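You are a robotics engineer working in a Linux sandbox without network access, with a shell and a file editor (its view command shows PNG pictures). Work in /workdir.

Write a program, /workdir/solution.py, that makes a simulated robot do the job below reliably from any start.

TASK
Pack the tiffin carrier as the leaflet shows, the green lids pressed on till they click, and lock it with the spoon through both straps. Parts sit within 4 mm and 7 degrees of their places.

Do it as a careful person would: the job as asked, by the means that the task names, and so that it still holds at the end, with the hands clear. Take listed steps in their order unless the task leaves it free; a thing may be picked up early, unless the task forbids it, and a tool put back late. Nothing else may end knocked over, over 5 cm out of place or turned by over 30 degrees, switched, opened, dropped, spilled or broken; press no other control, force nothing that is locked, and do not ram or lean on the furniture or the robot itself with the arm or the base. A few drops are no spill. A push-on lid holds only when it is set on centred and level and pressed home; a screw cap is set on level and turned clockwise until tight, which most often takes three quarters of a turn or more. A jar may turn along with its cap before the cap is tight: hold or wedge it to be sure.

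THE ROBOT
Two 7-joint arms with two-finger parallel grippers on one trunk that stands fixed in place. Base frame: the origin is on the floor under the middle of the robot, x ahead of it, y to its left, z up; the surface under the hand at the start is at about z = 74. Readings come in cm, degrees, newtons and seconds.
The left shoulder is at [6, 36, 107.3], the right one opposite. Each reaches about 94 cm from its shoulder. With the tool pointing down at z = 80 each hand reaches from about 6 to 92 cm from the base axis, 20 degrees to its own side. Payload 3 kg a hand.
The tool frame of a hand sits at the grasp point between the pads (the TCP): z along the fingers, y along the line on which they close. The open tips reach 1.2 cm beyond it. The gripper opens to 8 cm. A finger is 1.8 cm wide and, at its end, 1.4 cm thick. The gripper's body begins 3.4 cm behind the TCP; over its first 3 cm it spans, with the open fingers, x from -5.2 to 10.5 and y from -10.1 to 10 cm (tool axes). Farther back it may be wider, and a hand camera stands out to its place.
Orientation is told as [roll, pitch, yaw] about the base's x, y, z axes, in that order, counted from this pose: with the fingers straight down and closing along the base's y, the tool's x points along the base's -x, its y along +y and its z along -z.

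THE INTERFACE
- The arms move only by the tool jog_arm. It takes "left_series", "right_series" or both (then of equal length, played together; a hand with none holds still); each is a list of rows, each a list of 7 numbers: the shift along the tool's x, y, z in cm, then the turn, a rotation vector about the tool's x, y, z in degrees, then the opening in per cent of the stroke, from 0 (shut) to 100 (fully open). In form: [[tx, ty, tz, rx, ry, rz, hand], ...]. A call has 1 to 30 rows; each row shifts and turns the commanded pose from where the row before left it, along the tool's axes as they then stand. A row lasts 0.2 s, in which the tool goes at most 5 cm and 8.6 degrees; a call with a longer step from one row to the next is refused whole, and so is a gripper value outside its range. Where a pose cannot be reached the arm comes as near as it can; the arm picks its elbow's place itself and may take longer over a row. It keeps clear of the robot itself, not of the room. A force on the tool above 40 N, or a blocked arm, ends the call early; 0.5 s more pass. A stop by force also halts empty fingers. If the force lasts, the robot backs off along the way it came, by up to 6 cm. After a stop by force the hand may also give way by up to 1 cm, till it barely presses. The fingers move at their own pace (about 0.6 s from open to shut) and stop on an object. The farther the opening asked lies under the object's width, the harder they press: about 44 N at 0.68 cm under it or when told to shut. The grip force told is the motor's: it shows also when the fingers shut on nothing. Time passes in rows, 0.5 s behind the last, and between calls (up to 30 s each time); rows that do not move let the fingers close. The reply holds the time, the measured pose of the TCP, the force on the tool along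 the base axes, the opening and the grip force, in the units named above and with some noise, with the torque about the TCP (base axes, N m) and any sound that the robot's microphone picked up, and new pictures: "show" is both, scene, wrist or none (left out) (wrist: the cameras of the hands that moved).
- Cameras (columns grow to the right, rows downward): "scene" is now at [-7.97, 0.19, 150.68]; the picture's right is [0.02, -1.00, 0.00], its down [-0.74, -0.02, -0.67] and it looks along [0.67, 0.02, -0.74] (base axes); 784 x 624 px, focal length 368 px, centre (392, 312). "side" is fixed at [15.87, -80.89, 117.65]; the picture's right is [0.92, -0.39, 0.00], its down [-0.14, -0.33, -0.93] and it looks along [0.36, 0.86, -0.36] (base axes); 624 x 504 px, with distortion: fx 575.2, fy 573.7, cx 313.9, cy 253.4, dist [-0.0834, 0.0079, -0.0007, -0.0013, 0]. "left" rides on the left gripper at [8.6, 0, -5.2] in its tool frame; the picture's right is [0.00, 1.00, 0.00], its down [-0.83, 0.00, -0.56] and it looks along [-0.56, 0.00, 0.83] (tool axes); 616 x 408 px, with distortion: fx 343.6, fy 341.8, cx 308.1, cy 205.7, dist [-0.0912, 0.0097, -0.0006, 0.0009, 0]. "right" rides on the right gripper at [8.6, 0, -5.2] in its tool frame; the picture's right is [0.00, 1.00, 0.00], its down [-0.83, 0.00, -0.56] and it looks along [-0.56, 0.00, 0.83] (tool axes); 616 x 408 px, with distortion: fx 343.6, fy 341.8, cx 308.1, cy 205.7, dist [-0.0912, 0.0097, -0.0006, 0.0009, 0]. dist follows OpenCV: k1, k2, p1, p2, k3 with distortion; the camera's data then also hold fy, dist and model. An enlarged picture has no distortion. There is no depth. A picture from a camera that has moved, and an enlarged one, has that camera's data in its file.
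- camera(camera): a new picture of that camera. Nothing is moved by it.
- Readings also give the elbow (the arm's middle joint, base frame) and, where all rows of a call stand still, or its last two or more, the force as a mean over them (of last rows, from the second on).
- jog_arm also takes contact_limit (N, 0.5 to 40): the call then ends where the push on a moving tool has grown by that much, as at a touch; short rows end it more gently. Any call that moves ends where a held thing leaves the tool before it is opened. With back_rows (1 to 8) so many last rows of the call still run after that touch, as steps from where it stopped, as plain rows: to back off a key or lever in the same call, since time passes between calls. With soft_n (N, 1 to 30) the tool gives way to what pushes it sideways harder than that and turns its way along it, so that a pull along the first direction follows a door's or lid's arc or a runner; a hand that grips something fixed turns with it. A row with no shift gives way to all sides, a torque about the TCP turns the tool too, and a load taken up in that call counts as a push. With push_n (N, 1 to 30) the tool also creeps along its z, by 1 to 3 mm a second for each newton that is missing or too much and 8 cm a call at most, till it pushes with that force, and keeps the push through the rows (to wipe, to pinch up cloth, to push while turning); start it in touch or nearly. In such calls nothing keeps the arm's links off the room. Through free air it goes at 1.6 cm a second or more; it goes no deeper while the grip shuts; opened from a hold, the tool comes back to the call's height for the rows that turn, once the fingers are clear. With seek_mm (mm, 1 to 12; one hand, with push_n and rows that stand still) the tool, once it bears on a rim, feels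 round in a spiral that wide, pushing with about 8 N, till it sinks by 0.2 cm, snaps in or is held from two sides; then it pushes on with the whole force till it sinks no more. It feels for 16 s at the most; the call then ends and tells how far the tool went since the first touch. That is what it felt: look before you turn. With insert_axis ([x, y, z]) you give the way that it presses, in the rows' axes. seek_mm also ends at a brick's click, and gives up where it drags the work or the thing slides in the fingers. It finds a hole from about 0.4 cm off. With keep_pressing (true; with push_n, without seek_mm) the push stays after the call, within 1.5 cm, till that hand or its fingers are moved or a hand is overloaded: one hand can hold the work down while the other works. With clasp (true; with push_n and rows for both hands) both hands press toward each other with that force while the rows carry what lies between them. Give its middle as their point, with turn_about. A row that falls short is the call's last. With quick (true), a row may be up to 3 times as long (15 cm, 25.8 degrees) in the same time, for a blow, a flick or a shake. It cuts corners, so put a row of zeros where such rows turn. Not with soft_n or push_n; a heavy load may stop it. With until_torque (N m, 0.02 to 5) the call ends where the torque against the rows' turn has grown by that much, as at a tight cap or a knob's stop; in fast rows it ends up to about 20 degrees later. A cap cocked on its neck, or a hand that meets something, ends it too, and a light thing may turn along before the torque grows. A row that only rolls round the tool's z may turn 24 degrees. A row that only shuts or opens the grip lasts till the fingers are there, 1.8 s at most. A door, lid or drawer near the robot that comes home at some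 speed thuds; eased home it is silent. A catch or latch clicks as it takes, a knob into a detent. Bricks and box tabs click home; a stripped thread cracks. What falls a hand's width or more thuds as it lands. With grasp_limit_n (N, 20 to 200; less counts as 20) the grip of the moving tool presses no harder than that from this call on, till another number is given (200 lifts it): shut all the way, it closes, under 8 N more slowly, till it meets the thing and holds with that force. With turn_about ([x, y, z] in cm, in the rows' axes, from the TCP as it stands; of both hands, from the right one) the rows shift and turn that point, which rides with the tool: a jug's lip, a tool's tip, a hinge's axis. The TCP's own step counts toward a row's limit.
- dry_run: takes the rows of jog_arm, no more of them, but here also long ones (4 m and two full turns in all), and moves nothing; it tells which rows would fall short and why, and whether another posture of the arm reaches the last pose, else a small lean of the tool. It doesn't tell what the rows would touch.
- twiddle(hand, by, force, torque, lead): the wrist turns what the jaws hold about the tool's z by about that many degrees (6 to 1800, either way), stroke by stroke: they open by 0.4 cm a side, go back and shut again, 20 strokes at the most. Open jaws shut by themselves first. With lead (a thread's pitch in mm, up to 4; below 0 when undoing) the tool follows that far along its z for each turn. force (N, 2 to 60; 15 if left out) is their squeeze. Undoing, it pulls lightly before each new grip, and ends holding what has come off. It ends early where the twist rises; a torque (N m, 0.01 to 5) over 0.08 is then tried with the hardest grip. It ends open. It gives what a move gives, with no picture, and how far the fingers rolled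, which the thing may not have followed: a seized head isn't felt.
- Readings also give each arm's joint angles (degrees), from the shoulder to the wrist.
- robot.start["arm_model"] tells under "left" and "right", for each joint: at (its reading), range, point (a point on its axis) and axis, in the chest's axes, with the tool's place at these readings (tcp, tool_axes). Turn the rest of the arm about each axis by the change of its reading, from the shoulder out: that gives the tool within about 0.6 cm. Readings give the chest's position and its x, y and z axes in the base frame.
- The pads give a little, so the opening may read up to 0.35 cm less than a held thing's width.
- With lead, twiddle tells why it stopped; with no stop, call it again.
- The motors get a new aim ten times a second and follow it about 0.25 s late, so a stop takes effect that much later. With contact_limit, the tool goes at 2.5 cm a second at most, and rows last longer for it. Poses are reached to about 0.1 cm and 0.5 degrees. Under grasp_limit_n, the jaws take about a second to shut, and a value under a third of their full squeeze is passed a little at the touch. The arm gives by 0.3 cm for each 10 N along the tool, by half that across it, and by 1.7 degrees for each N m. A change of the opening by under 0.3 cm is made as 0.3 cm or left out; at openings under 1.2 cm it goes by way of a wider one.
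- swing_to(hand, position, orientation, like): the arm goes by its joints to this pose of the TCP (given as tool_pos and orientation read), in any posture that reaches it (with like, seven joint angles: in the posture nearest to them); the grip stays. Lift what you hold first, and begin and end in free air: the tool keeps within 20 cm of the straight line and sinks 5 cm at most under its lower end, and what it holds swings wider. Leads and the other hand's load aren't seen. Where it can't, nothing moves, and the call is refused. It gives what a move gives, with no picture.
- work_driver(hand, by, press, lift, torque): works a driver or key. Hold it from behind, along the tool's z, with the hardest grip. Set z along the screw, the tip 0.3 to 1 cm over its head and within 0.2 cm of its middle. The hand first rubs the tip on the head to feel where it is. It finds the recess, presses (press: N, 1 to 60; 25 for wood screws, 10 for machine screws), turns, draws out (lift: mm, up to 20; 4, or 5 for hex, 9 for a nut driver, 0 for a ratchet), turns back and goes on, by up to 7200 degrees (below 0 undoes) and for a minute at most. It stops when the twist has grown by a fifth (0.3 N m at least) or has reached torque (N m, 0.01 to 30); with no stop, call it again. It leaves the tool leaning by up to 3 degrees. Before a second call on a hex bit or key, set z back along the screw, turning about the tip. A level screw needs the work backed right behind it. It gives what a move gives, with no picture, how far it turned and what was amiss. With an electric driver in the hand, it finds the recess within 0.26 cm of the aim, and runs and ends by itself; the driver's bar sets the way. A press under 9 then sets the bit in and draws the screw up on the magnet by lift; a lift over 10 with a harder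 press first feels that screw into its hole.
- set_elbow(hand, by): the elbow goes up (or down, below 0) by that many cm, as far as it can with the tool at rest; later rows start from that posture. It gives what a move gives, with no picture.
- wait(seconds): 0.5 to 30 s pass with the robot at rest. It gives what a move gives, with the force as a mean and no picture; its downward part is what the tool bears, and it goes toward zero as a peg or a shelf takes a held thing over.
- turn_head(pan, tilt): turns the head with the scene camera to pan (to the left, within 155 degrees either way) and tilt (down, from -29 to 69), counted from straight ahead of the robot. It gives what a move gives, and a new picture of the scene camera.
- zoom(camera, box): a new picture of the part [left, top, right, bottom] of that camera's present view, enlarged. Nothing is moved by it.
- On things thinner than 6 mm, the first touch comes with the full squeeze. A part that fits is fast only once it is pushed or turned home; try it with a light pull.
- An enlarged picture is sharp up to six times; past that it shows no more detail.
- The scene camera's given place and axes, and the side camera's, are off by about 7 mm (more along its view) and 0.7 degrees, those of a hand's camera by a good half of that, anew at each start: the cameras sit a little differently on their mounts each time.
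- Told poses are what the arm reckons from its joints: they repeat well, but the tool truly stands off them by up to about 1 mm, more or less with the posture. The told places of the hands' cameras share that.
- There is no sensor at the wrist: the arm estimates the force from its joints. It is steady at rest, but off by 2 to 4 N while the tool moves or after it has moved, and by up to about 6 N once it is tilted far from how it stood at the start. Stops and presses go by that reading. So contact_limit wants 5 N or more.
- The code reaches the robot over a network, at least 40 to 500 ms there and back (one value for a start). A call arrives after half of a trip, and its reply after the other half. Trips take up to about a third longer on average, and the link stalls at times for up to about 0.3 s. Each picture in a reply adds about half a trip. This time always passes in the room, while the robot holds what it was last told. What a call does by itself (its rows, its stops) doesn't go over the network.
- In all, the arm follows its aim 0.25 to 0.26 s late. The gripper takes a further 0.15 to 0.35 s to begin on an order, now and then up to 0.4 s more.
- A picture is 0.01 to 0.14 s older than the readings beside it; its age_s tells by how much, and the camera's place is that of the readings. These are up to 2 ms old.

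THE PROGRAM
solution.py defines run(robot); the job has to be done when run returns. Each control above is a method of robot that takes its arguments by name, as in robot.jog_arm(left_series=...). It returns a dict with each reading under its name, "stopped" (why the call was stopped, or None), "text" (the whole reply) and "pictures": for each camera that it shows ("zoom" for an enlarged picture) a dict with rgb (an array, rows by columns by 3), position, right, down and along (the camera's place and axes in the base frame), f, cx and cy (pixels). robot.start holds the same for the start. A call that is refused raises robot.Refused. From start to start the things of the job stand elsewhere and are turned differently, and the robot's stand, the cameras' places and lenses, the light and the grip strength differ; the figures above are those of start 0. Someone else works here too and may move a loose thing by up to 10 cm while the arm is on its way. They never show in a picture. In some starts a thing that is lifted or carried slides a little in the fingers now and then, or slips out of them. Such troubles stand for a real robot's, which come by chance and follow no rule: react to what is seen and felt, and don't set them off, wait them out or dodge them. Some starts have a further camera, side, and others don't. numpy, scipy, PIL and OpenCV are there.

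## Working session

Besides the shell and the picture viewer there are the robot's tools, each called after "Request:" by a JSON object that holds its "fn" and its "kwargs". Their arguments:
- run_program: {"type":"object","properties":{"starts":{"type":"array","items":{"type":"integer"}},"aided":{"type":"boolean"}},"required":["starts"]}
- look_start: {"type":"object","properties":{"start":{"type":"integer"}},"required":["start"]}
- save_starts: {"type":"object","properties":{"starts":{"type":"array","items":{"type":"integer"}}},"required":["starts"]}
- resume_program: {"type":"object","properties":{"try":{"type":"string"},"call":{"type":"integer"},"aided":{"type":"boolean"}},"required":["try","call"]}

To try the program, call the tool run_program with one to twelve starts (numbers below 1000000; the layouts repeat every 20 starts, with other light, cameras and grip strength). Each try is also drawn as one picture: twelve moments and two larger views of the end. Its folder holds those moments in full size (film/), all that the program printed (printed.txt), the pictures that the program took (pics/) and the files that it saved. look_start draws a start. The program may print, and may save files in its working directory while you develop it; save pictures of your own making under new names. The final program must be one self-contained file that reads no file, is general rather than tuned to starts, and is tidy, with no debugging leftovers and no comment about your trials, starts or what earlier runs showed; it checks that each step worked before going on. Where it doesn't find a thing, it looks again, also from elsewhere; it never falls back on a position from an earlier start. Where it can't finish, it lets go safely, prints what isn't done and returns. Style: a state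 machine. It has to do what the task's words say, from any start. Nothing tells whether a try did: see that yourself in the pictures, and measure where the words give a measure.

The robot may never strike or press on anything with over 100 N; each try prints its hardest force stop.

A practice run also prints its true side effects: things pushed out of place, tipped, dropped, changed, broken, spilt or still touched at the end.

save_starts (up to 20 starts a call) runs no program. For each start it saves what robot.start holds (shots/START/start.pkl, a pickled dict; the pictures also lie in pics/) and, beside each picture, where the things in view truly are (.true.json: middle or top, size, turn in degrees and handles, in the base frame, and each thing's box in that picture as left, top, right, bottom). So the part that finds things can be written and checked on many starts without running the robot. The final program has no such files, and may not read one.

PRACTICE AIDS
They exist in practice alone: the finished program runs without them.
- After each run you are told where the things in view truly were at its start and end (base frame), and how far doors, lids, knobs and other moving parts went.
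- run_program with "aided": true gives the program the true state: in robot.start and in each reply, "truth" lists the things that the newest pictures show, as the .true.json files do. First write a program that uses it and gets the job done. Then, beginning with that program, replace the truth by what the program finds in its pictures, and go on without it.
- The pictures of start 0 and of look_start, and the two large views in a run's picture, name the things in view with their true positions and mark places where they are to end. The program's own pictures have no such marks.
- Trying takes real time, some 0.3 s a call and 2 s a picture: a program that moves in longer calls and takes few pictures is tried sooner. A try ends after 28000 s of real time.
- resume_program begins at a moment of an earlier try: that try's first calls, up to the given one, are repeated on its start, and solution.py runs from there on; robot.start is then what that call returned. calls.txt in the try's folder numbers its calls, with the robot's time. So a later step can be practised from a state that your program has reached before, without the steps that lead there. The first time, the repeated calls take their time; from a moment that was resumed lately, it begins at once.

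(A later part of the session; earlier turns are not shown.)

```bash
cd /workdir && cat src/p5_plan.py src/p1_shapes.py
```

```text
# ---------------------------------------------------------------- planning

def hold(on, at=(0, 0, 0), lean=0.0):
    """The hand's pose in a part's frame, with the tool's point `at` on the part's point `on`."""
    pose = hand_pose((0, 0, 0), 0.0, lean)
    pose[:3, 3] = np.array(on) - pose[:3, :3] @ at
    return pose


class Handling(NamedTuple):
    """How a kind of part is taken and put in.

    wide, tight and loose are the openings for taking it, holding it and letting it go; width is
    what the jaws read with it. drop is the height over its place at which it is let go.
    A guided part runs along the straps on its way down. A soft one is pinched lightly. cants are
    the sideways tilts with which the part may go in, so that the hand's camera gets past a strap.
    """
    holds: list
    wide: float
    tight: float
    width: float
    loose: float
    drop: float
    guided: bool = False
    soft: bool = False
    cants: tuple = (0.0,)


TIN = Handling([hold((0, y, 4.9)) for y in (-5.33, 5.33)], 2.4, 0.0, 0.34, 1.6, -0.1, True)
HANDLING = {
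    "rice tin": TIN,
    "empty tin": TIN,
    "inner plate": Handling([hold((0, 0, 0.9), (-0.3, 0, 0.7), -1.5)], 3.4, 0.0, 1.67, 2.4, 0.0),
    "chutney pot": Handling([hold((0, 0, 2.6), (0.65, 0, -0.2), 13.5)], 5.4, 3.6, 3.9, 4.4, 0.45,
                            cants=(-5.3, 5.3)),
    "green lid": Handling([hold((0, 0, 1.1), (0.55, 0, 0.63), 15)], 6.0, 4.3, 4.56, 5.0, 0.7),
    "idli": Handling([hold((0, 0, 1.1), (0.4, 0, 0.75), 17)], 6.0, 4.43, 4.25, 4.85, 0.8,
                     soft=True),
    "tiffin lid": Handling([hold((0, 0, 2.3), lean=lean) for lean in (0, 15)],
                           4.0, 0.0, 2.28, 3.4, -0.1, True),
    "handle": Handling([hold((0, 0, BAR + 0.3))], 3.4, 0.0, 1.46, 3.0, -0.05, True),
    "spoon": Handling([hold((0, 0, 0.73), (0, 0, 0.4), lean) for lean in (-18, -9, 0)],
                      4.2, 0.0, 2.82, 4.2, 0.0),
}
PAD = (0, 0, 0.5)
PRESS = hold((0, 0, 1.1), (-0.8, 0, 1.2), 14)


class Step(NamedTuple):
    """A part, the part that it goes on, its height in the carrier and its way from the middle."""
    name: str
    base: str
    height: float
    seat: float = 0.0


STEPS = [
    Step("rice tin", "frame", 0.4),
    Step("inner plate", "rice tin", 3.2),
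    Step("empty tin", "frame", 5.0),
    *[Step("chutney pot", "empty tin", 5.6, SEAT)] * 2,
    *[Step("green lid", "chutney pot", 7.8)] * 2,
    Step("empty tin", "frame", 9.6),
    *[Step("idli", "empty tin", 10.2, SEAT)] * 2,
    Step("tiffin lid", "frame", 14.2),
    Step("handle", "frame", SHOULDER),
    Step("spoon", "frame", 16.78, -9.7),
]
SPOON_WAY = 16.0


class Plan(NamedTuple):
    """An arm takes a thing, turned by twist, with a hold, to a place in the carrier's frame.

    release is the pose in which it lets go. Unless it is direct, it only sets the thing aside."""
    cost: float
    arm: Arm
    thing: Thing
    twist: np.ndarray
    hold: np.ndarray
    place: np.ndarray
    release: np.ndarray
    direct: bool = True


cost_of = operator.attrgetter("cost")


def twists(name):
    """The turns that leave a part as it was."""
    return [turn(z=angle) for angle in np.arange(0.0, 360.0, SHAPES[name].period or 15.0)]


def entry(name, place):
    """Where a part is held before it goes to its place."""
    return place @ shift(x=-SPOON_WAY) if name == "spoon" else raised(place, STRAP_TOP + 0.7)


def is_packed(parts, name, pose):
    """Whether a part of that form is already at that pose in the carrier's frame."""
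    return any(np.linalg.norm(part.pose[:3, 3] - pose[:3, 3]) < 2.0
               for part in parts if HANDLING.get(part.name) is HANDLING[name])


def free_seats(parts, step):
    """For each free seat of the step, the poses in which the part may sit there."""
    bases = [part.pose for part in parts if part.name == step.base]
    for base, side in itertools.product(bases, (0, 180) if step.seat else (0,)):
        spot = raised(base @ turn(z=side) @ shift(x=step.seat), step.height)
        if base[2, 3] > bases[-1][2, 3] - 1.0 and not is_packed(parts, step.name, spot):
            yaw = yaw_of(spot) if SHAPES[step.name].period else 0.0
            yield [upright(spot[:3, 3], yaw) @ twist for twist in twists(step.name)]


def easiest(arm, ways, opening, obstacles, misses=(), least_room=-0.15):
    """The cost and the number of the easiest of the ways; each is a list of hand poses."""
    costs = []
    for way in ways:
        room = min(clearance(hand, opening, obstacles) for hand in way)
        tried = sum(alike(miss, way[0], 1.5, 26.0) for miss in misses)
        costs.append(8.0 * np.exp(-room / 0.4) + 2.0 * tried if room > least_room else np.inf)
    best = np.inf, 0
    for index in np.argsort(costs):
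        if costs[index] >= best[0] - 0.05:
            break
        end = ways[index][-1]
        hands = *ways[index], raised(end, max(end[2, 3], CRAMPED)), raised(end, CRUISE)
        strain = max(arm.strain(hand, obstacles) for hand in hands)
        best = min(best, (costs[index] + strain, index))
    return best


def easiest_take(arm, world, name, grasp):
    """The cost, the thing and the twist with which the arm best takes a part with that hold.

    A part that lies badly in the carrier has to come out first."""
    misplaced = [thing for thing in world.named(name) if world.in_carrier(thing)]
    opening = HANDLING[name].loose if misplaced else HANDLING[name].wide
    turns, takes = twists(name), []
    for thing in misplaced or world.named(name):
        ways = [[thing.pose @ twist @ grasp] for twist in turns]
        cost, index = easiest(arm, ways, opening, world.obstacles(thing), world.misses,
                              -0.5 if misplaced else -0.15)
        cost += 0.03 * max(0.0, -arm.sign * (thing.pose[1, 3] - world.carrier.pose[1, 3]))
        takes.append((cost, thing, turns[index]))
    return min(takes, key=lambda option: option[0])


def best_plan(arms, world, step):
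    """The easiest way to do the step in one go, or None.

    Of two seats, the harder one comes first, while there is still a choice of parts."""
    handling, carrier = HANDLING[step.name], world.carrier
    seats = list(free_seats(carrier.shape.parts, step))
    obstacles = world.obstacles(*filter(world.in_carrier, world.named(step.name)))
    plans = [[] for _ in seats]
    for arm, grasp in itertools.product(arms, handling.holds):
        take, thing, twist = easiest_take(arm, world, step.name, grasp)
        for options, places in zip(plans, seats) if take < np.inf else ():
            ends = [(place, shift(z=handling.drop) @ place @ turn(x=cant))
                    for place in places for cant in handling.cants]
            ways = [[carrier.pose @ pose @ grasp for pose in (release, entry(step.name, release))]
                    for _, release in ends]
            put, index = easiest(arm, ways, handling.loose, obstacles, world.misses)
            if put < np.inf:
                options.append(Plan(take + put, arm, thing, twist, grasp, *ends[index]))
    best = sorted((min(options, key=cost_of) for options in plans if options), key=cost_of)
    return next(iter(best if step.name == "spoon" else best[::-1]), None)


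def rescue_plan(arms, world, step):
    """The easiest way just to lift a part that lies out of reach or hemmed in, or None."""
    holds = list(HANDLING[step.name].holds)
    for _, y, z in {tuple(apply(grasp, PAD).round(1)) for grasp in holds}:
        holds += [hold((0, y, z), PAD, lean) for lean in (-22, -11, 0, 30)]
    place = next(free_seats(world.carrier.shape.parts, step))[0]
    plans = []
    for arm, grasp in itertools.product(arms, holds):
        take, thing, twist = easiest_take(arm, world, step.name, grasp)
        plans.append(Plan(take, arm, thing, twist, grasp, place, place, False))
    return min((plan for plan in plans if plan.cost < np.inf), key=cost_of, default=None)


def press_pose(arms, world, lid):
    """The arm and the hand's pose that press a lid best, or None."""
    ways = [[upright(lid.pose[:3, 3], yaw_of(world.carrier.pose)) @ twist @ PRESS]
            for twist in twists(lid.name)]
    options = [(*easiest(arm, ways, 0.0, world.obstacles()), arm) for arm in arms]
    cost, index, arm = min(options, key=lambda option: option[0] + 0.3 * (option[2] is not arms[0]))
    return (arm, ways[index][0]) if cost < np.inf else None


def resting_place(arms, holder, world, name, in_hand):
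    """A free pose on or between the trays where a part can be put down for both arms, or None."""
    trays = np.vstack([tray.room for tray in world.named(*TRAYS)] or [np.zeros((1, 3))])
    handling, obstacles = HANDLING[name], world.obstacles()
    taken = cKDTree(obstacles[:, :2])
    spots = grid(*np.c_[trays.min(axis=0) + 5, trays.max(axis=0) - 5][:2], 2.0)
    for spot in sorted(spots, key=lambda spot: np.linalg.norm(spot - WORK_MIDDLE)):
        for yaw in range(0, 360, 45):
            pose = upright(spot + (0, 0, world.floor(shift(*spot))), yaw)
            if taken.query(apply(pose, SHAPES[name].room[::5])[:, :2])[0].min() < 3.0:
                continue
            needs = [(holder, [[pose @ inverse(in_hand)]])]
            needs += [(arm, [[pose @ twist @ grasp] for twist in twists(name)])
                      for arm in arms for grasp in handling.holds]
            if all(easiest(arm, ways, handling.wide, obstacles)[0] < 2.0 for arm, ways in needs):
                return pose
    return None


def side_look(helper, holder, world, spoon, way):
    """Where the helper sees the spoon's tip from the side, clear of the holder's way; or None."""
    obstacles = np.vstack([world.obstacles(), spoon.room, *map(holder.body, way)])
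    hiders = [Thing("palm", way[0], PALM), *fingers(way[0], holder.width)]
    tip = apply(spoon.pose, SPOON_TIP)
    options = []
    for distance, slope, aside in itertools.product((27, 35), (20, 32), range(0, 360, 15)):
        aslant = np.cos(np.radians(aside)) ** 2
        hand = look_pose(tip, distance, yaw_of(spoon.pose) + aside, slope)
        room = clearance(hand, helper.width, obstacles, 6.0) if aslant < 0.8 else 0.0
        strain = helper.strain(hand, obstacles) if room > 3.5 else np.inf
        if strain < np.inf:
            share = Camera(hand @ LENS, helper.mount, hiders).share(spoon, world.others())
            sight = 2 * share - 2 * aslant - distance / 20 - slope / 30
            effort = strain - 0.3 * room + gap(hand, shift(*helper.points[0])) / 50
            options.append((effort - sight, hand))
    return min(options, key=lambda option: option[0], default=(0, None))[1]


# ---------------------------------------------------------------- the parts' shapes

def circle(radius, z, x=0.0, count=48):
    angles = (np.arange(count) + 0.5) * 2 * np.pi / count
    return np.c_[x + radius * np.cos(angles), radius * np.sin(angles), np.full(count, z)]


def barrel(*profile):
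    """The corners of a solid of revolution, from (radius, z) pairs."""
    return np.vstack([circle(radius, z) for radius, z in profile])


def box(xs, ys, zs):
    return np.array(list(itertools.product(xs, ys, zs)), float)


def oblong(xs, ys, z):
    return np.array([(xs[i], ys[j], z) for i, j in ((0, 0), (1, 0), (1, 1), (0, 1))], float)


def both_ends(*point_sets):
    return [np.array(points) * (s, s, 1) for points in point_sets for s in (1, -1)]


def along(loop, step):
    """Evenly spread points on a closed loop of corners, and the loop's direction at each."""
    loop = np.asarray(loop, float)
    sides = np.roll(loop, -1, axis=0) - loop
    lengths = np.linalg.norm(sides, axis=1)
    ends = np.cumsum(lengths)
    count = max(int(ends[-1] / step), 8)
    marks = (np.arange(count) + 0.5) * ends[-1] / count
    side = np.searchsorted(ends, marks)
    left = ((ends[side] - marks) / lengths[side])[:, None]
    return loop[side] + (1 - left) * sides[side], unit(sides[side])


def planes(corners):
    return np.unique(ConvexHull(corners).equations.round(5), axis=0)


def fence(loop):
    """Points on the wall that hangs down from a level loop."""
    top = along(loop, 0.35)[0]
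    return np.vstack([top - (0, 0, drop) for drop in np.arange(0.0, top[0, 2], 0.7)])


def pillar(corners):
    """Points on the upright prism around a convex solid."""
    loop = corners[ConvexHull(corners[:, :2]).vertices]
    loop[:, 2] = corners[:, 2].max()
    middle = loop.mean(axis=0)
    tops = [along(middle + part * (loop - middle), 0.9)[0] for part in (0.25, 0.5, 0.75)]
    return np.vstack([fence(loop), *tops])


def disc(colour, radius, z):
    inside = np.vstack([circle(0.75 * radius, z, count=12), circle(0.45 * radius, z, count=6)])
    return colour, inside, circle(radius + 1.0, z, count=16)


class Shape:
    """What a part looks like and the room that it takes.

    loops: sharp edges. outlined: convex solids whose silhouette shows. solids: other convex
    solids. tube: (radius, height) of an open wall. blob: a colour, points that have it and
    points around that don't. spots: further (colour, points) pairs.
    period: the turn after which it looks the same, 0 if it is round.
    """

    def __init__(self, loops=(), outlined=(), solids=(), tube=None, blob=None, spots=(), period=0,
                 room=None):
        self.loops, self.outlined, self.tube = loops, outlined, tube
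        self.blob, self.spots, self.period = blob, spots, period
        self.colours = [blob[:2], *spots] if blob else []
        solids = [*outlined, *solids]
        self.hulls = [planes(corners) for corners in solids]
        if room is None:
            room = [pillar(corners) for corners in solids]
            if tube:
                room += [fence(circle(tube[0] - wall, tube[1])) for wall in (0.0, 0.22)]
        self.take_room(room)

    def take_room(self, clouds):
        self.room = np.vstack(clouds)
        self.middle = (self.room.min(axis=0) + self.room.max(axis=0)) / 2
        self.radius = np.linalg.norm(self.room - self.middle, axis=1).max()

    def edges(self, eye, step):
        """Points and directions of the edges as seen from eye, all in the part's frame."""
        loops = list(self.loops)
        for corners in self.outlined:
            ahead = unit(corners.mean(axis=0) - eye)
            across = np.linalg.svd(ahead[None])[2][1:]
            flat = (corners - eye) @ across.T / ((corners - eye) @ ahead)[:, None]
            loops.append(corners[cv2.convexHull(np.float32(flat), returnPoints=False)[:, 0]])
        points, directions = zip(*(along(loop, step) for loop in loops))
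        return np.vstack(points), np.vstack(directions)

    def hides(self, points, eye):
        """Which of the points it hides from eye, all in the part's frame."""
        rays = unit(eye - points)
        starts = points + 0.2 * rays
        hidden = np.zeros(len(points), bool)
        ahead = np.maximum(((self.middle - starts) * rays).sum(axis=1), 0.0)[:, None]
        near = np.linalg.norm(starts + ahead * rays - self.middle, axis=1) < self.radius
        if not near.any():
            return hidden
        starts, rays = starts[near], rays[near]
        for hull in self.hulls:
            outside = starts @ hull[:, :3].T + hull[:, 3] + 0.02
            rate = rays @ hull[:, :3].T + 1e-9
            enter = np.where(rate < 0, -outside / rate, 0.0).max(axis=1)
            leave = np.where(rate > 0, -outside / rate, 1e9).min(axis=1)
            hidden[near] |= leave > np.maximum(enter, 0.0)
        if self.tube:
            a = (rays[:, :2] ** 2).sum(axis=1) + 1e-9
            b = (starts[:, :2] * rays[:, :2]).sum(axis=1)
            root = b * b - a * ((starts[:, :2] ** 2).sum(axis=1) - (self.tube[0] - 0.1) ** 2)
            for sign in (-1, 1):
                way = (-b + sign * np.sqrt(np.abs(root))) / a
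                z = starts[:, 2] + way * rays[:, 2]
                hidden[near] |= (root > 0) & (way > 0) & (z > 0) & (z < self.tube[1] + 0.05)
        return hidden


STRAP = 5.85
SHOULDER = 16.8
STRAP_TOP = 18.7
HOLE = (17.1, 17.73)
SEAT = 2.55
BAR = 4.95


def frame_shape():
    thick = (STRAP - 0.15, STRAP + 0.15)
    strap = np.vstack([box(thick, (-1.175, 1.175), (1.0, 16.55)),
                       box(thick, (-1.05, 1.05), (SHOULDER,))])
    tongue = np.vstack([box(thick, (-0.875, 0.875), (SHOULDER, 18.05)),
                        box((STRAP - 0.1, STRAP + 0.1), (-0.5, 0.5), (STRAP_TOP,))])
    holes = [oblong((-0.53, 0.53), HOLE, x)[:, (2, 0, 1)] for x in thick]
    tip = oblong((STRAP - 0.1, STRAP + 0.1), (-0.5, 0.5), STRAP_TOP)
    return Shape(loops=[circle(5.55, 0.95), *both_ends(tip, *holes)],
                 outlined=both_ends(strap, tongue), tube=(5.55, 0.9), period=180,
                 blob=disc("steel", 5.55, 0.9),
                 room=[fence(circle(5.55, 0.95)),
                       *map(fence, both_ends(tip, oblong(thick, (-0.875, 0.875), 18.05),
                                             oblong(thick, (-1.175, 1.175), SHOULDER)))])


def tin_shape(filling):
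    tops = [oblong((5.35, 6.67), ys, 4.6) for ys in ((1.31, 1.66), (-1.66, -1.31))]
    ears = [np.vstack([top, top - (0, 0, 2.0)]) for top in tops]
    loops = [circle(5.5, 5.2), circle(5.3, 5.2), *both_ends(*tops)]
    if filling == "steel":
        loops += both_ends(circle(2.22, 1.1, SEAT), circle(2.46, 1.1, SEAT))
    return Shape(loops=loops, solids=[*both_ends(*ears), barrel((5.3, 0.0), (5.3, 0.55))],
                 tube=(5.5, 5.2), period=180, blob=disc(filling, 5.5, 5.2))


def idli_shape(colour):
    return Shape(outlined=[barrel((1.2, 0), (1.92, 0.4), (2.25, 1.15), (1.9, 1.8), (1.0, 2.2))],
                 blob=disc(colour, 2.25, 1.4))


def handle_shape():
    bar = barrel((0.5, -4.0), (0.76, -3.75), (0.76, 3.75), (0.5, 4.0))[:, (2, 0, 1)] + (0, 0, BAR)
    return Shape(loops=[oblong((-6.9, 6.9), (-1.6, 1.6), 0.3),
                        *both_ends(oblong((STRAP - 0.25, STRAP + 0.25), (-0.97, 0.97), 0.3))],
                 outlined=[bar], solids=[box((-6.9, 6.9), (-1.6, 1.6), (0.0, 0.3))], period=180,
                 blob=("black", circle(0.3, BAR, count=6), circle(2.0, BAR, count=16)),
                 spots=[("black", box((-3, -1.5, 1.5, 3), (0,), (BAR,)))])


SPOON_TIP = np.array([17.3, 0.0, 0.6])


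def spoon_shape():
    """Its origin is under the bowl, and its x points to the tip."""
    side = np.array([(2.15, 0.4, 0.72), (SPOON_TIP[0] - 0.8, 0.4, 0.72), (SPOON_TIP[0], 0.2, 0.72)])
    shaft = np.vstack([side, side[::-1] * (1, -1, 1)])
    bowl = barrel((1.0, 0.73), (0.7, 0.3), (0.25, 0.0)) * (2.18, 1.57, 1)
    return Shape(loops=[shaft], outlined=[bowl, np.vstack([shaft, shaft - (0, 0, 0.25)])],
                 period=360, blob=disc("steel", 1.9, 0.7),
                 spots=[("steel", box((4, 7, 10, 13, 16), (0,), (0.7,)))])


def tray_shape(length):
    def rim(inset, z):
        corner = circle(1.8 - inset, z, count=24)
        return corner + np.sign(corner) * (length / 2 - 1.8, 14.2, 0)

    return Shape(outlined=[np.vstack([rim(0.0, 1.4), rim(0.0, 1.0), rim(0.5, 0.0)])], period=180,
                 blob=("red", along(rim(1.2, 0.6), 3.0)[0], along(rim(-1.5, 0.6), 3.0)[0]),
                 room=[fence(rim(0.0, 1.4)), fence(rim(0.6, 1.4))])


def leaflet_shape():
    front = np.array([(-21, -9.65, 0), (21, -9.65, 0), (21, 4.4, 26.5), (-21, 4.4, 26.5)], float)
    levels = [oblong((-21, 21), (14.05 * part - 9.65, 9.65), 26.5 * part)
              for part in np.linspace(0, 1, 24)]
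    marks = np.linspace(-19.5, 19.5, 14)
    return Shape(loops=[front], solids=[np.vstack([front, front[:2] * (1, -1, 1)])], period=360,
                 blob=("paper", box(marks, (-8.8,), (1.6,)),
                       np.vstack([box(marks, (-12,), (0,)), box((-23, 23), (-9, -8, -7), (2,))])),
                 room=[along(level, 1.0)[0] for level in levels])


SHAPES = {
    "leaflet": leaflet_shape(),
    "tin tray": tray_shape(33.0),
    "lunch tray": tray_shape(31.0),
    "frame": frame_shape(),
    "rice tin": tin_shape("yellow"),
    "empty tin": tin_shape("steel"),
    "inner plate": Shape(loops=[circle(4.95, 0.3)],
                         solids=[barrel((4.95, 0), (4.95, 0.3)), barrel((0.83, 0.3), (0.83, 1.6))],
                         blob=disc("steel", 4.95, 0.3),
                         spots=[("steel", circle(0.3, 1.2, count=4))]),
    "tiffin lid": Shape(loops=[circle(5.55, 0.85)],
                        outlined=[barrel((1.14, 1.1), (1.14, 2.4), (1.0, 2.55))],
                        solids=[barrel((5.55, 0), (5.55, 0.85))],
                        blob=disc("steel", 5.55, 0.9),
                        spots=[("black", circle(0.5, 1.8, count=4))]),
    "chutney pot": Shape(loops=[circle(1.95, 2.6), circle(1.79, 2.6)],
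                         solids=[barrel((1.96, 0), (1.96, 2.6))],
                         blob=disc("lime", 1.9, 2.6)),
    "green lid": Shape(outlined=[barrel((2.29, 0), (2.29, 1.1))],
                       blob=disc("green", 2.3, 0.8)),
    "idli": idli_shape("white"),
    "handle": handle_shape(),
    "spoon": spoon_shape(),
}
# In a tin, only its tint against the bare steel tells an idli from the empty ring of a seat.
AMID_STEEL = {"idli": idli_shape("cream")}
BARE_STEEL = box((-2, -1, 0, 1, 2), (-4.6, -4.0, -3.4, 3.4, 4.0, 4.6), (0.6, 2.4, 3.9))
TRAYS = ("lunch tray", "tin tray")
FIXTURES = ("leaflet", *TRAYS)


class Thing:
    def __init__(self, name, pose, shape=None):
        self.name, self.pose = name, pose
        self.shape = shape or SHAPES[name]

    def at(self, pose):
        return Thing(self.name, pose, self.shape)

    @property
    def room(self):
        return apply(self.pose, self.shape.room)

    def hides(self, points, eye):
        back = inverse(self.pose)
        return self.shape.hides(apply(back, points), apply(back, eye))


class Stack(Shape):
    """The frame and what is packed in it, as one shape; the parts' poses are in its frame."""

    def __init__(self, parts):
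        self.parts, self.period = parts, 180
        self.blob, self.spots, self.colours = parts[0].shape.blob, (), ()
        self.take_room([part.room for part in parts])

    def edges(self, eye, step):
        points, directions = [], []
        for part in self.parts:
            own = part.shape.edges(apply(inverse(part.pose), eye), step)
            points.append(apply(part.pose, own[0]))
            directions.append(own[1] @ part.pose[:3, :3].T)
        return np.vstack(points), np.vstack(directions)

    def hides(self, points, eye):
        return np.any([part.hides(points, eye) for part in self.parts], axis=0)


# ---------------------------------------------------------------- the hand's shape

def prism(*levels):
    """A convex solid in the tool's frame, from (distance behind the TCP, xs, ys) levels."""
    return np.vstack([box(xs, ys, (-back,)) for back, xs, ys in levels])


def slab(outline, half_width):
    return np.vstack([box((x,), (-half_width, half_width), (-back,)) for x, back in outline])


def solid_shape(solids):
    return Shape(solids=solids, room=solids)


PALM = solid_shape([
    prism((3.4, (-2.0, 2.0), (-10.3, 10.2)), (8.5, (-3.16, 3.16), (-10.4, 10.2)),
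          (12.6, (-3.16, 3.16), (-10.4, 10.2))),
    box((-5.25, -2.8), (-1.75, 1.75), (-4.4, -8.2)),
    slab([(8.0, 6.83), (8.4, 7.77), (3.2, 9.77), (2.8, 8.83)], 0.5),
    slab([(11.1, 6.8), (9.3, 8.15), (7.55, 6.2), (9.4, 4.8)], 1.35),
    np.vstack([circle(4.5, -10.9, count=16), circle(4.5, -26.0, count=16)]),
    box((-4.3, 4.3), (-10.0, 0.0), (-10.9, -15.5))])
FINGER = solid_shape([
    box((-0.9, 0.9), (0.0, 1.4), (1.2, -0.6)),
    prism((0.6, (-0.9, 0.9), (0.8, 1.4)), (2.3, (-1.05, 1.05), (1.2, 2.56)),
          (3.4, (-1.05, 1.05), (1.2, 2.58)))])


def fingers(hand, width):
    return [Thing("finger", hand @ turn(z=side) @ shift(y=width / 2), FINGER) for side in (0, 180)]


def clearance(hand, width, points, enough=3.0):
    """How far the hand stays from the points."""
    points = points[np.linalg.norm(points - apply(hand, (0, 0, -8)), axis=1) < 17 + enough]
    least = enough
    for part in (Thing("palm", hand, PALM), *fingers(hand, width)):
        local, shape = apply(inverse(part.pose), points), part.shape
        local = local[np.linalg.norm(local - shape.middle, axis=1) < shape.radius + enough]
        for hull in shape.hulls:
            least = (local @ hull[:, :3].T + hull[:, 3]).max(axis=1).min(initial=least)
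    return least
```

```bash
cd /workdir && cat src/p2_vision.py; cat dev/wrap.py; cat dev/f.sh; cat dev/ed.py
```

```text
# ---------------------------------------------------------------- seeing

# Bounds of log(red / green), log(blue / green) and brightness in a white-balanced picture,
# and the margin over which the match fades out.
COLOURS = {
    "steel": ((-0.16, 0.16), (-0.2, 0.2), (0.3, 9.0), 0.1),
    "white": ((-0.08, 0.2), (-0.32, 0.08), (0.45, 9.0), 0.1),
    "cream": ((-0.01, 0.2), (-0.32, -0.055), (0.2, 9.0), 0.035),
    "black": ((-0.25, 0.25), (-0.3, 0.3), (-1.0, 0.36), 0.1),
    "paper": ((-0.16, 0.22), (-0.32, 0.16), (0.2, 9.0), 0.1),
    "red": ((0.2, 9.0), (-0.17, 0.25), (-1.0, 0.6), 0.1),
    "yellow": ((0.0, 0.32), (-9.0, -0.4), (0.25, 9.0), 0.1),
    "lime": ((-0.5, -0.03), (-9.0, -0.35), (0.12, 9.0), 0.1),
    "green": ((-9.0, -0.3), (-1.2, -0.12), (0.12, 9.0), 0.1),
}
DIRECTIONS = 12


class Camera:
    """A pinhole camera: its told pose, the correction of its mount and what is in its way."""

    def __init__(self, told, mount, hiders=(), focal=340.0, size=(616, 408)):
        self.told, self.mount, self.hiders = told, mount, hiders
        self.focal, self.centre = focal, np.array(size) / 2

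    @property
    def pose(self):
        return self.told @ self.mount

    def project(self, points):
        """Pixels and depths of points."""
        local = apply(inverse(self.pose), points)
        depth = np.maximum(local[..., 2], 0.5)
        return local[..., :2] * (self.focal / depth[..., None]) + self.centre, depth

    def sees(self, points, things):
        """Which of the points none of the things hides."""
        seen = np.ones(len(points), bool)
        for thing in (*things, *self.hiders):
            seen[seen] = ~thing.hides(points[seen], self.pose[:3, 3])
        return seen

    def edges(self, thing, others, spacing=3.0):
        """The thing's edges that nothing hides: points, pixels, normals and pixels per cm."""
        eye = self.pose[:3, 3]
        distance = np.linalg.norm(apply(thing.pose, thing.shape.middle) - eye)
        points, directions = thing.shape.edges(apply(inverse(thing.pose), eye),
                                               spacing * distance / self.focal)
        points, directions = apply(thing.pose, points), directions @ thing.pose[:3, :3].T
        seen = np.linalg.norm(np.cross(directions, unit(points - eye)), axis=1) > 0.12
        seen[seen] = self.sees(points[seen], (thing, *others))
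        points, directions = points[seen], directions[seen]
        pixels, depth = self.project(points)
        normals = unit(self.project(points + 0.01 * directions)[0] - pixels)[:, ::-1] * (1, -1)
        slant = -(normals * (pixels - self.centre)).sum(axis=1) / self.focal
        rates = np.c_[normals, slant] @ self.pose[:3, :3].T * (self.focal / depth)[:, None]
        return points, pixels, normals, rates

    def share(self, thing, others):
        """How much of the thing's edges it would see, of those that face it."""
        pixels = self.edges(thing, others, 9.0)[1]
        whole = Camera(self.told, self.mount, (), self.focal).edges(thing, (), 9.0)[1]
        return (np.abs(pixels - self.centre) < self.centre).all(axis=1).sum() / (len(whole) + 1)


class View(Camera):
    """A picture without distortion, with its edges and colours."""

    def __init__(self, picture, mount, hiders=()):
        told = shift(*picture["position"])
        axes = np.array([picture["right"], picture["down"], picture["along"]], float).T
        told[:3, :3] = Rotation.from_matrix(axes).as_matrix()
        super().__init__(told, mount, hiders, picture["f"])
        self.centre = np.array([picture["cx"], picture["cy"]]) - 0.5
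        image = picture["rgb"]
        valid = np.ones(image.shape[:2], np.uint8)
        if "dist" in picture:
            image, valid = self.undistort(picture, valid)
        self.valid = cv2.erode(valid, np.ones((5, 5)), borderValue=0) > 0
        self.rgb = self.balance(cv2.GaussianBlur(np.float32(image), (0, 0), 0.7))
        lab = cv2.cvtColor(np.clip(0.75 * self.rgb, 0, 1), cv2.COLOR_RGB2Lab)
        lab[..., 1:] *= 0.7
        dx, dy = (cv2.Scharr(lab, -1, *order) / 32 for order in ((1, 0), (0, 1)))
        self.tensor = np.dstack([(a * b).sum(axis=2) for a, b in ((dx, dx), (dx, dy), (dy, dy))])
        self.cache = {}

    def undistort(self, picture, valid):
        height, width = valid.shape
        size = int(width * 1.1), int(height * 1.1)
        (cx, cy), f = self.centre, self.focal
        old = np.array([[f, 0, cx], [0, picture["fy"], cy], [0, 0, 1]])
        self.centre = np.array(size) / 2
        new = np.array([[f, 0, self.centre[0]], [0, f, self.centre[1]], [0, 0, 1]])
        maps = cv2.initUndistortRectifyMap(old, np.array(picture["dist"], float), None, new, size,
                                           cv2.CV_32FC1)
        return (cv2.remap(picture["rgb"], *maps, cv2.INTER_CUBIC, borderMode=cv2.BORDER_REPLICATE),
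                cv2.remap(valid, *maps, cv2.INTER_NEAREST))

    def balance(self, image):
        """Scales the colours so that the palest things that are not burnt out come out white."""
        pixels = image[::3, ::3][self.valid[::3, ::3]]
        pixels = pixels[pixels.max(axis=1) < 245]
        pale = pixels.min(axis=1)
        return image / pixels[pale >= np.percentile(pale, 97)].mean(axis=0)

    def make_grey(self, points):
        """Balances the colours anew, so that most of these points come out grey."""
        tint = np.median(unit(self.rgb[self.index(self.project(points)[0])]), axis=0)
        self.rgb = self.rgb * (tint.mean() / tint)
        self.cache = {}

    def index(self, pixels):
        """Rows and columns of pixels; those outside land on the picture's blank border."""
        height, width = self.valid.shape
        return (np.clip(pixels[..., 1] + 0.5, 0, height - 1).astype(int),
                np.clip(pixels[..., 0] + 0.5, 0, width - 1).astype(int))

    def colour(self, name):
        """How well each pixel has that colour, from 0 to 1."""
        if name not in self.cache:
            red, green, blue = cv2.split(cv2.blur(np.maximum(self.rgb, 0.0), (3, 3)) + 0.03)
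            values = np.log(red / green), np.log(blue / green), green
            match = np.float32(self.valid)
            *bounds, margin = COLOURS[name]
            for value, (low, high) in zip(values, bounds):
                match *= np.clip(np.minimum(value - low, high - value) / margin + 1, 0, 1)
            self.cache[name] = match
        return self.cache[name]

    @staticmethod
    def strength(tensor, normal):
        """How clear an edge across the normal is, from 0 to 1, and its contrast."""
        nx, ny = normal
        xx, xy, yy = np.moveaxis(tensor, -1, 0)
        energy = np.maximum(xx * nx * nx + 2 * xy * nx * ny + yy * ny * ny, 0.0)
        contrast = np.sqrt(energy)
        aligned = energy / (xx + yy + 0.05)
        return aligned * aligned * aligned * energy / (energy + 4.0), contrast

    def edge_maps(self, slack):
        """For each direction, the clearest edge within slack pixels."""
        if 0 not in self.cache:
            normals = np.float32(circle(1.0, 0.0, count=2 * DIRECTIONS)[:DIRECTIONS, :2])
            self.cache[0] = [np.uint8(255 * self.strength(self.tensor, n)[0]) for n in normals]
        if slack not in self.cache:
            reach = cv2.getStructuringElement(cv2.MORPH_ELLIPSE, (2 * slack + 1,) * 2)
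            self.cache[slack] = np.array([cv2.dilate(m, reach) * self.valid for m in self.cache[0]])
        return self.cache[slack]

    def peaks(self, pixels, normals, reach):
        """The picture's edges along each normal: their offsets and their clarity."""
        offsets = np.arange(-reach - 1, reach + 1.5, 1.0)
        spots = np.float32(pixels[:, None] + offsets[:, None] * normals[:, None])
        tensor = cv2.remap(self.tensor, spots, None, cv2.INTER_LINEAR)
        clarity, contrast = self.strength(tensor, normals.T[:, :, None])
        before, here, after = contrast[:, :-2], contrast[:, 1:-1], contrast[:, 2:]
        top = (here > before) & (here >= after) & self.valid[self.index(spots[:, 1:-1])]
        fine = 0.5 * (before - after) / np.where(top, before - 2 * here + after, 1.0)
        return offsets[1:-1] + top * fine, top * clarity[:, 1:-1]


class Match:
    """A thing's edges in a view, and the picture's edges near them."""

    def __init__(self, view, thing, others, reach):
        self.view, self.thing, self.others = view, thing, others
        points, pixels, normals, rates = view.edges(thing, others)
        inside = view.valid[view.index(pixels)]
        self.points, self.rates = points[inside], rates[inside]
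        self.count = len(self.points)
        self.offsets = self.clarity = np.zeros((0, 1))
        if self.count:
            self.offsets, self.clarity = view.peaks(pixels[inside], normals[inside], reach)

    def pull(self, moved, spread):
        """Where the nearby edges draw each point, and how surely."""
        weights = self.clarity * np.exp(-0.5 * ((self.offsets - moved[:, None]) / spread) ** 2)
        total = weights.sum(axis=1) + 1e-9
        return (weights * self.offsets).sum(axis=1) / total, np.minimum(total, 1.0)

    def slopes(self, pose):
        """Pixels across each edge per cm and per degree, along and about the pose's axes."""
        arms = np.radians(np.cross(self.points - pose[:3, 3], self.rates))
        return np.c_[self.rates @ pose[:3, :3], arms @ pose[:3, :3]]

    @property
    def quality(self):
        """The share of the edges in sight that the picture shows."""
        return self.pull(np.zeros(self.count), 1.2)[1].sum() / (self.count + 10)

    @property
    def likeness(self):
        """How well the edges and the colours in sight show, from 0 to 1."""
        view, score = self.view, self.quality
        for colour, points in self.thing.shape.colours:
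            points = apply(self.thing.pose, points)
            index = view.index(view.project(points)[0])
            seen = view.valid[index] & view.sees(points, self.others)
            if seen.any():
                score *= 0.4 + 0.6 * view.colour(colour)[index][seen].mean()
        return score


def nudge(twist):
    return shift(*twist[:3]) @ turn(*twist[3:])


def fit(sightings, freedom, others=(), mounts=(), reaches=(6, 3, 2)):
    """Moves things, and corrects camera mounts, till their edges lie on the pictures' edges.

    sightings: (view, thing) pairs. freedom: for each thing that may move, how far it is likely
    to be off along and about its own axes. mounts: (mount, freedom) pairs; a mount is changed
    in place. Returns a Match for each sighting.
    """
    loose = [thing.pose for thing in freedom] + [mount for mount, _ in mounts]
    scale = np.concatenate([*freedom.values(), *(spread for _, spread in mounts)])
    slots = {id(pose): slice(6 * i, 6 * i + 6) for i, pose in enumerate(loose)}
    things = list(dict.fromkeys([thing for _, thing in sightings] + list(others)))
    done = np.zeros(len(scale))
    for reach in (*reaches, None):
        matches = [Match(view, thing, [t for t in things if t is not thing], reach or 3)
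                   for view, thing in sightings]
        if reach is None:
            return matches
        blocks = []
        for match in matches:
            block = np.zeros((match.count, len(scale)))
            if id(match.thing.pose) in slots:
                block[:, slots[id(match.thing.pose)]] = match.slopes(match.thing.pose)
            if id(match.view.mount) in slots:
                block[:, slots[id(match.view.mount)]] = -match.slopes(match.view.pose)
            blocks.append(block * scale)
        step = np.zeros(len(scale))
        for spread in np.geomspace(max(reach / 2, 1.0), max(reach / 6, 0.8), 6):
            left, right = np.eye(len(scale)), -done.copy()
            for match, block in zip(matches, blocks):
                target, weight = match.pull(block @ step, spread)
                weighted = block.T * (weight / (1.0 + spread ** 2))
                left += weighted @ block
                right += weighted @ target
            step = np.linalg.solve(left, right)
        done += step
        for pose in loose:
            pose[:] = pose @ nudge((step * scale)[slots[id(pose)]])


def grid(xs, ys, step):
    xs, ys = np.meshgrid(*(np.arange(low, high + step / 2, step) for low, high in (xs, ys)))
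    return np.c_[xs.ravel(), ys.ravel(), np.zeros(xs.size)]


def colour_score(view, colour, points, offsets=np.zeros((1, 3))):
    """The share of the points that have the colour, with them shifted by each of the offsets."""
    pixels = view.project(points + offsets[:, None])[0]
    return view.colour(colour)[view.index(pixels)].mean(axis=1)


def blobs(view, thing, count=8):
    """Places on the thing's level where a patch of its colour and size shows, the best first."""
    colour, inside, around = thing.shape.blob
    level = thing.pose.copy()
    level[:2, 3] = 0.0
    places = grid((24, 96), (-72, 60), 0.6)
    scores = colour_score(view, colour, apply(level, inside), places)
    places, scores = places[scores > 0.4], scores[scores > 0.4]
    scores *= 1.0 - colour_score(view, colour, apply(level, around), places)
    found = []
    while len(found) < count and scores.max(initial=0.0) > 0.3:
        best = places[scores.argmax()]
        found.append(shift(*best) @ level)
        scores[np.linalg.norm(places - best, axis=1) < 3.5] = 0.0
    return found


def sweep(view, thing, others, radius, yaws=(0.0,)):
    """The pose within radius of the thing's, turned by one of yaws, that suits the edges best."""
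    step = min(radius / 6, 0.6)
    offsets = grid((-radius, radius), (-radius, radius), step)
    distance = np.linalg.norm(thing.pose[:3, 3] - view.pose[:3, 3])
    maps = view.edge_maps(int(np.clip(round(0.5 * step * view.focal / distance), 1, 6)))
    best, pose = -1.0, thing.pose
    for yaw in yaws:
        turned = thing.at(thing.pose @ turn(z=yaw))
        points, _, normals, _ = view.edges(turned, others)
        few = slice(None, None, len(points) // 160 + 1)
        bins = np.floor(np.arctan2(normals[few, 1], normals[few, 0]) / np.pi * DIRECTIONS)
        pixels = view.project(points[few] + offsets[:, None])[0]
        scores = maps[(bins.astype(int) % DIRECTIONS, *view.index(pixels))].sum(axis=1)
        scores = scores * (1.0 - 0.05 * (offsets ** 2).sum(axis=1) / radius ** 2) / (len(bins) + 3)
        if scores.max() > best:
            best, pose = scores.max(), shift(*offsets[scores.argmax()]) @ turned.pose
    return pose


def standing(thing, slack=0.4, twist=3.0):
    """The freedom of a thing that stands on a known level."""
    return [slack, slack, 0.02, 0.02, 0.02, twist if thing.shape.period else 0.01]


def covers(view, other, thing):
    """Whether the patch that the thing would show is taken up by the other."""
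    patch = apply(thing.pose, thing.shape.blob[1])
    if other.name == "leaflet":
        return other.hides(patch, view.pose[:3, 3]).mean() > 0.7
    outline = cv2.convexHull(np.float32(view.project(other.room[::5])[0]))
    return np.mean([cv2.pointPolygonTest(outline, tuple(pixel), False) > 0
                    for pixel in view.project(patch)[0]]) > 0.7


def refine(view, thing, others, radius=1.0, twist=3.0):
    """Lays a standing thing onto its picture near where it is thought to be."""
    yaws = np.linspace(-twist, twist, 5 + 2 * int(twist / 5)) if thing.shape.period else (0.0,)
    thing.pose = sweep(view, thing, others, radius, yaws)
    if radius > 2.0:
        return refine(view, thing, others)
    return fit([(view, thing)], {thing: standing(thing)}, others, reaches=(5, 3))[0]


def detect(views, thing, others):
    """Things of this one's kind that stand on its level, as (likeness, thing)."""
    shape = thing.shape
    radius = 3.0 if thing.name in (*FIXTURES, "handle", "carrier") else 1.5
    nearby = grid((-radius, radius), (-radius, radius), 0.5)
    found = []
    for view in views:
        for pose in blobs(view, thing):
            seed = thing.at(pose)
            if any(covers(view, other, seed) for other in others if other.name != "carrier"):
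                continue
            yaws = np.arange(0.0, shape.period or 1.0, 5.0) - shape.period / 2
            if thing.name in FIXTURES:
                yaws = np.arange(-24.0, 25.0, 3.0)
            for colour, points in shape.spots:
                yaws = [yaw for yaw in yaws if colour_score(
                    view, colour, apply(pose @ turn(z=yaw), points), nearby).max() > 0.55]
            if len(yaws):
                seed.pose = sweep(view, seed, others, radius, yaws)
                found.append((refine(view, seed, others, 0.8).likeness, seed))
    return found


# ======== dev wrapper ========
import pickle, time, traceback, os, sys
cv2.setNumThreads(1)
_N={'tin tray':'tin tray','lunch tray':'lunch tray','tiffin leaflet':'leaflet','tiffin carrier frame':'carrier','rice tin':'rice tin','small inner plate':'inner plate','empty tiffin tin':'empty tin','tiffin lid':'tiffin lid','tiffin handle':'handle','long locking spoon':'spoon','chutney pot':'chutney pot','small white idli':'idli','green pot lid':'green lid'}
_log=open('log.txt','w',buffering=1); _J={}; _calls=[0,0]; _dump=open('fits.pkl','wb')
def L(*a): print(*a,file=_log)
def r2(x,n=2): return str(np.round(np.asarray(x,float),n).tolist()).replace(' ','')
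def _truth(thing):
    best=None
    for t in _J['job'].link.state.get('truth') or []:
        if _N.get(t['name'])==thing.name:
            c=apply(thing.pose,(7.55,0,0) if thing.name=='spoon' else (0,0,0))
            d=np.r_[c[:2]-t['centre'][:2],thing.pose[2,3]-t['foot_top_z'][0]]
            if best is None or np.linalg.norm(d)<np.linalg.norm(best[0]): best=d,t
    if best is None: return ''
    p=thing.shape.period
    return 'err%s'%r2(best[0])+(' yaw%.1f'%(wrap(2*(yaw_of(thing.pose)-best[1]['yaw']))/2) if p else '')+(' TILT%s'%best[1]['tilt'] if best[1]['tilt'] else '')
def _pack(t): return (t.name,t.pose.copy(),[_pack(p) for p in t.shape.parts] if isinstance(t.shape,Stack) else None)
_call=Link.call
def call(self,control,**a):
    try: r=_call(self,control,**a)
    except Exception as e: L('     REFUSED',control,str(e)[:200]); raise
    _calls[0]+=1
    for p in r.get('pictures',{}).values(): _calls[1]+=1; p['file']='p%d%s'%(_calls[1],a.get('camera','s')[0].upper() if control=='zoom' else a.get('camera','s')[0])
    extra=[l[-90:] for l in r['text'].split('\n') if l.startswith('heard') or 'out of reach' in l]
    if r.get('stopped') or extra:
        s='left' if 'left_series' in a else 'right'
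        L('     #%d'%_calls[0],control,(r.get('stopped') or '')[:90],extra,'F',r.get(s+'_wrist_force'),r.get(s+'_tool_pos'))
    j=_J.get('job')
    if j and j.plan and j.todo and j.arm.load and r.get('truth'):
        h=j.arm.pose; c=apply(j.held.pose,j.held.shape.middle)
        ts=[t for t in r['truth'] if _N.get(t['name'])==j.step.name]
        if ts:
            t=min(ts,key=lambda t:np.linalg.norm(np.array(t['centre'])-c)); now=np.r_[apply(inverse(h),t['centre']),t['tilt'],wrap(2*(t['yaw']-yaw_of(h@DOWN)))/2]
            ref=_J.get('inhand')
            if ref is not None and (np.abs(now-ref)>(.2,.2,.2,6.5 if j.step.name=='chutney pot' else 2.5,5)).any(): L('     #%d SLIDE'%_calls[0],j.step.name,_J['state'],r2(now-ref,1),'w',j.arm.width,'z %.0f'%h[2,3]); ref=None
            if ref is None: _J['inhand']=now
    else: _J['inhand']=None
    return r
Link.call=call
_vi=View.__init__
def vi(self,picture,mount,hiders=()):
    _vi(self,picture,mount,hiders); self.file=picture.get('file')
View.__init__=vi
def _rec(tag,views,thing,others,start,score):
    pickle.dump(dict(tag=tag,state=_J.get('state'),views=[(v.file,v.mount.copy(),[_pack(h) for h in v.hiders]) for v in views],thing=_pack(thing),others=[_pack(o) for o in others],start=start,score=score,truth=_J['job'].link.state.get('truth')),_dump); _dump.flush()
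_refine=refine; _last={}
def refine(view,thing,others,*a,**k):
    m=_refine(view,thing,others,*a,**k); _last.setdefault('m',[]).append(m); return m
_locate=World.locate
def locate(self,view,thing,hiders=()):
    old=thing.pose.copy(); _last['m']=[]; ok=_locate(self,view,thing,hiders); m=next((m for m in _last['m'] if m.thing.pose is thing.pose),None) or max(_last['m'],key=lambda m:m.likeness)
    d=inverse(old)@m.thing.pose
    L('   loc',view.file,thing.name,'L%.2f q%.2f n%d'%(m.likeness,m.quality,m.count),'d',r2(d[:3,3]),round(yaw_of(d),1),_truth(m.thing),'' if ok else 'NOT FOUND')
    _rec('loc',[view],m.thing,m.others,old,m.likeness); return ok
World.locate=locate
_find=World.find
def find(self,views,name,count=1):
    n=len(self.things); _last['det']=[]; _last['m']=[]; ok=_find(self,views,name,count)
    L('   find',views[0].file,name,*[r2(t.pose[:2,3],1)+' '+_truth(t) for t in self.things[n:]],r2(sorted([s for s,_ in _last['det']] or [m.likeness for m in _last['m']])[::-1][:4])); _last['m']=[]; return ok
World.find=find
_detect=detect
def detect(*a):
    _last['det']=_detect(*a); return _last['det']
_ff=fit_free
def fit_free(views,thing,others,starts,*a):
    s,p=_ff(views,thing,others,starts,*a); d=inverse(starts[0])@p
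    L('   free',[v.file for v in views],thing.name,'L%.2f'%s,'d',r2(d[:3,3]),r2(turn_of(d),1),_truth(thing.at(p)))
    _rec('free',views,thing.at(p.copy()),others,starts[0].copy(),s); return s,p
_feel=Arm.feel
def feel(self,goal,*a):
    m=_feel(self,goal,*a); L('   feel %.2f'%m,'miss %.2f'%self.miss(goal),'F',self.reading('wrist_force')); return m
Arm.feel=feel
_grip=Arm.grip
def grip(self,o):
    _grip(self,o); L('   grip',o,self.width,self.reading('gripper_force'),'F',self.reading('wrist_force'))
Arm.grip=grip
_travel=Arm.travel
def travel(self,goal):
    _travel(self,goal)
    if self.miss(goal)>.4 or abs(self.reading('joint angles')[2])>55: L('   travel miss %.2f'%self.miss(goal),r2(goal[:3,3],0),r2(self.reading('joint angles'),0))
Arm.travel=travel
_swing=Arm.swing
def swing(self,goal):
    t=self.link.state['time']; ok=_swing(self,goal); a=self.solve(goal)
    if not ok or np.abs(a-self.reading('joint angles')).max()>12: L('   swing',ok,r2(goal[:3,3],0),a is not None and r2(a,0),r2(self.reading('joint angles'),0),'dt %.0f'%(self.link.state['time']-t))
    return ok
Arm.swing=swing
_bp=best_plan; _rp=rescue_plan
def rescue_plan(*a): print('rescue',end='; '); return best_plan(*a,f=_rp)
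def best_plan(*a,f=_bp):
    p=f(*a)
    if p: L('   plan',p.arm.side,'cost %.1f'%p.cost,'' if p.direct else 'RESCUE','lean %.0f'%turn_of(p.hold@DOWN)[1],r2(p.thing.pose[:3,3],1),'yaw',round(yaw_of(p.thing.pose@p.twist)),'place',r2(p.place[:3,3]),round(yaw_of(p.place)))
    return p
best_plan.__doc__=None
def _state(name):
    f=getattr(Job,name)
    def g(self):
        _J['job']=self; _J['state']=name
        L('#%d t=%.0f cpu=%.0f'%(_calls[0],self.link.state['time'],time.process_time()),name.upper(),self.todo[0].name if self.todo else '')
        if name in('search','slide','set_aside','give_up') and self.visits[getattr(self,name)]<3: print(name,self.todo[0].name if self.todo else '','#%d'%_calls[0],end='; ')
        if name=='choose' and not self.visits[self.approach] and (SKIP and len(STEPS)-len(self.todo)>=SKIP): return None
        return f(self)
    setattr(Job,name,g)
SKIP=0
for _n in 'survey calibrate search choose approach grasp lift set_aside carry align lower aim_spoon thread slide unjam release inspect press recover back_off finish give_up'.split():
    if hasattr(Job,_n): _state(_n)
_run=run
def run(robot):
    try: _run(robot)
    except Exception: print(traceback.format_exc()[-900:]); L(traceback.format_exc())
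    j=_J['job']; print('t=%.0f cpu=%.0f calls=%d'%(j.link.state['time'],time.process_time(),_calls[0])); _log.close(); _dump.close()
f () 
{ 
    awk -v a=$2 -v b=$3 '/^#/{n=substr($1,2)+0} n>=a&&n<=b' runs/$1/log.txt | sed 's/ cpu=[0-9]*//; s/stopped in row \([0-9]*\) ([a-z ]*): the force on the tool changed.*\[\] /TOUCH row \1 /' | cut -c1-${4:-150}
}
def sub(f,a,b,n=1):
    s=open(f).read(); assert s.count(a)>=1,(f,a); open(f,'w').write(s.replace(a,b) if n==0 else s.replace(a,b,n))
def between(f,a,b,new):
    s=open(f).read(); i=s.index(a); j=s.index(b,i) if b else len(s); open(f,'w').write(s[:i]+new+s[j:])
P0,P1,P2,P3,P4,P5,P6=['/workdir/src/'+n+'.py' for n in 'p0_base p1_shapes p2_vision p3_arm p4_world p5_plan p6_job'.split()]
W='/workdir/dev/wrap.py'
```

```bash
cd /workdir && source dev/f.sh; for d in runs/030_* runs/031_*; do echo -n "$(basename $d): "; awk '/LOWER handle/{p=1} /RELEASE handle/{p=0} p&&/feel/{printf "%s%s ", $2, $6} END{print ""}' $d/log.txt; done; grep -n "handle" runs/031_start69/log.txt | cut -c1-140 | tail -60
```

```text
030_start52: -0.01[2.6, 0.22[0.9, 
030_start53: 0.01[-1.6, 0.19[-3.0, 
030_start54: 0.00[2.6, 0.15[3.9, 
030_start55: 0.02[-0.5, 0.20[-1.2, 
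030_start56: 0.10[1.1, 0.23[-1.4, 
030_start57: 0.00[-1.1, 0.19[0.3, 
030_start58: 0.03[-1.5, 0.34[-0.3, 
030_start59: 0.03[0.0, 0.38[-2.2, -0.05[-0.4, 0.24[-0.7, 
030_start60: -0.04[-2.0, 0.20[-1.5, 
030_start61: -0.03[0.2, 0.15[-1.1, 
030_start62: 0.25[0.6, 0.21[-0.4, 
030_start63: -0.06[-0.6, 0.12[-0.6, 
031_start64: -0.00[0.7, 0.19[-0.3, 
031_start65: 0.12[2.1, 0.06[-1.2, 
031_start66: 0.03[0.4, 0.32[-0.3, 
031_start67: -0.07[-0.5, 0.19[0.1, 
031_start68: 0.04[-0.9, 0.29[-2.1, 
031_start69: -0.07[-0.1, 0.39[0.9, 0.03[1.1, 0.45[-0.3, -0.03[-0.5, 0.44[-2.1, 0.06[2.7, 0.29[2.2, 
031_start70: -0.02[1.2, 0.24[-0.3, 
031_start71: 0.05[-0.2, 0.15[0.2, 
031_start78: 0.02[3.5, 0.27[-0.1, 
031_start83: -0.04[-0.2, 0.18[-0.6, 
12:   find p2S handle [66.7,-23.5]  [0.78,0.68,0.68,0.41]
27:   find p14S handle [65.8,-23.9]  [0.79,0.69,0.69,0.41]
169:   loc p50r handle L0.79 q0.86 n121 d [-0.07,0.0,-0.0] 0.1  
203:   loc p59r handle L0.81 q0.83 n222 d [0.03,-0.07,-0.0] -0.0  
291:   loc p81r handle L0.79 q0.81 n107 d [0.09,0.04,0.0] -0.0  
345:#481 t=973 cpu=99 CHOOSE handle
347:#482 t=978 cpu=99 APPROACH handle
348:   loc p94r handle L0.80 q0.80 n187 d [-0.07,0.06,0.0] -0.1  
350:   loc p95r handle L0.82 q0.82 n382 d [-0.05,-0.03,0.01] 0.1  
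351:#488 t=990 cpu=101 GRASP handle
354:#492 t=999 cpu=101 LIFT handle
355:#493 t=1001 cpu=101 CARRY handle
356:   free ['p96r'] handle L0.64 d [0.02,-0.03,0.17] [-0.1,-2.1,-0.5] 
358:#496 t=1008 cpu=102 ALIGN handle
359:   free ['p97r'] handle L0.52 d [0.07,0.02,0.06] [0.1,-0.3,0.3] 
361:#505 t=1024 cpu=105 LOWER handle
366:#508 t=1030 cpu=105 UNJAM handle
367:#509 t=1032 cpu=105 ALIGN handle
368:   free ['p98r'] handle L0.51 d [0.05,-0.08,0.02] [-1.1,-1.2,-0.0] 
370:#515 t=1042 cpu=107 LOWER handle
375:#518 t=1048 cpu=107 UNJAM handle
376:#519 t=1050 cpu=107 ALIGN handle
377:   free ['p99r'] handle L0.54 d [0.1,-0.05,-0.08] [-0.6,-0.6,0.7] 
379:#526 t=1061 cpu=109 LOWER handle
384:#529 t=1068 cpu=109 UNJAM handle
385:#530 t=1070 cpu=109 ALIGN handle
386:   free ['p100r'] handle L0.53 d [0.01,0.03,0.01] [-0.1,-0.1,0.2] 
388:#537 t=1080 cpu=111 LOWER handle
393:#540 t=1087 cpu=111 RELEASE handle
395:#543 t=1093 cpu=111 INSPECT handle
398:   free ['p101r', 'p102r'] handle L0.56 d [0.04,-0.16,0.02] [0.3,-0.8,-0.5] 
```

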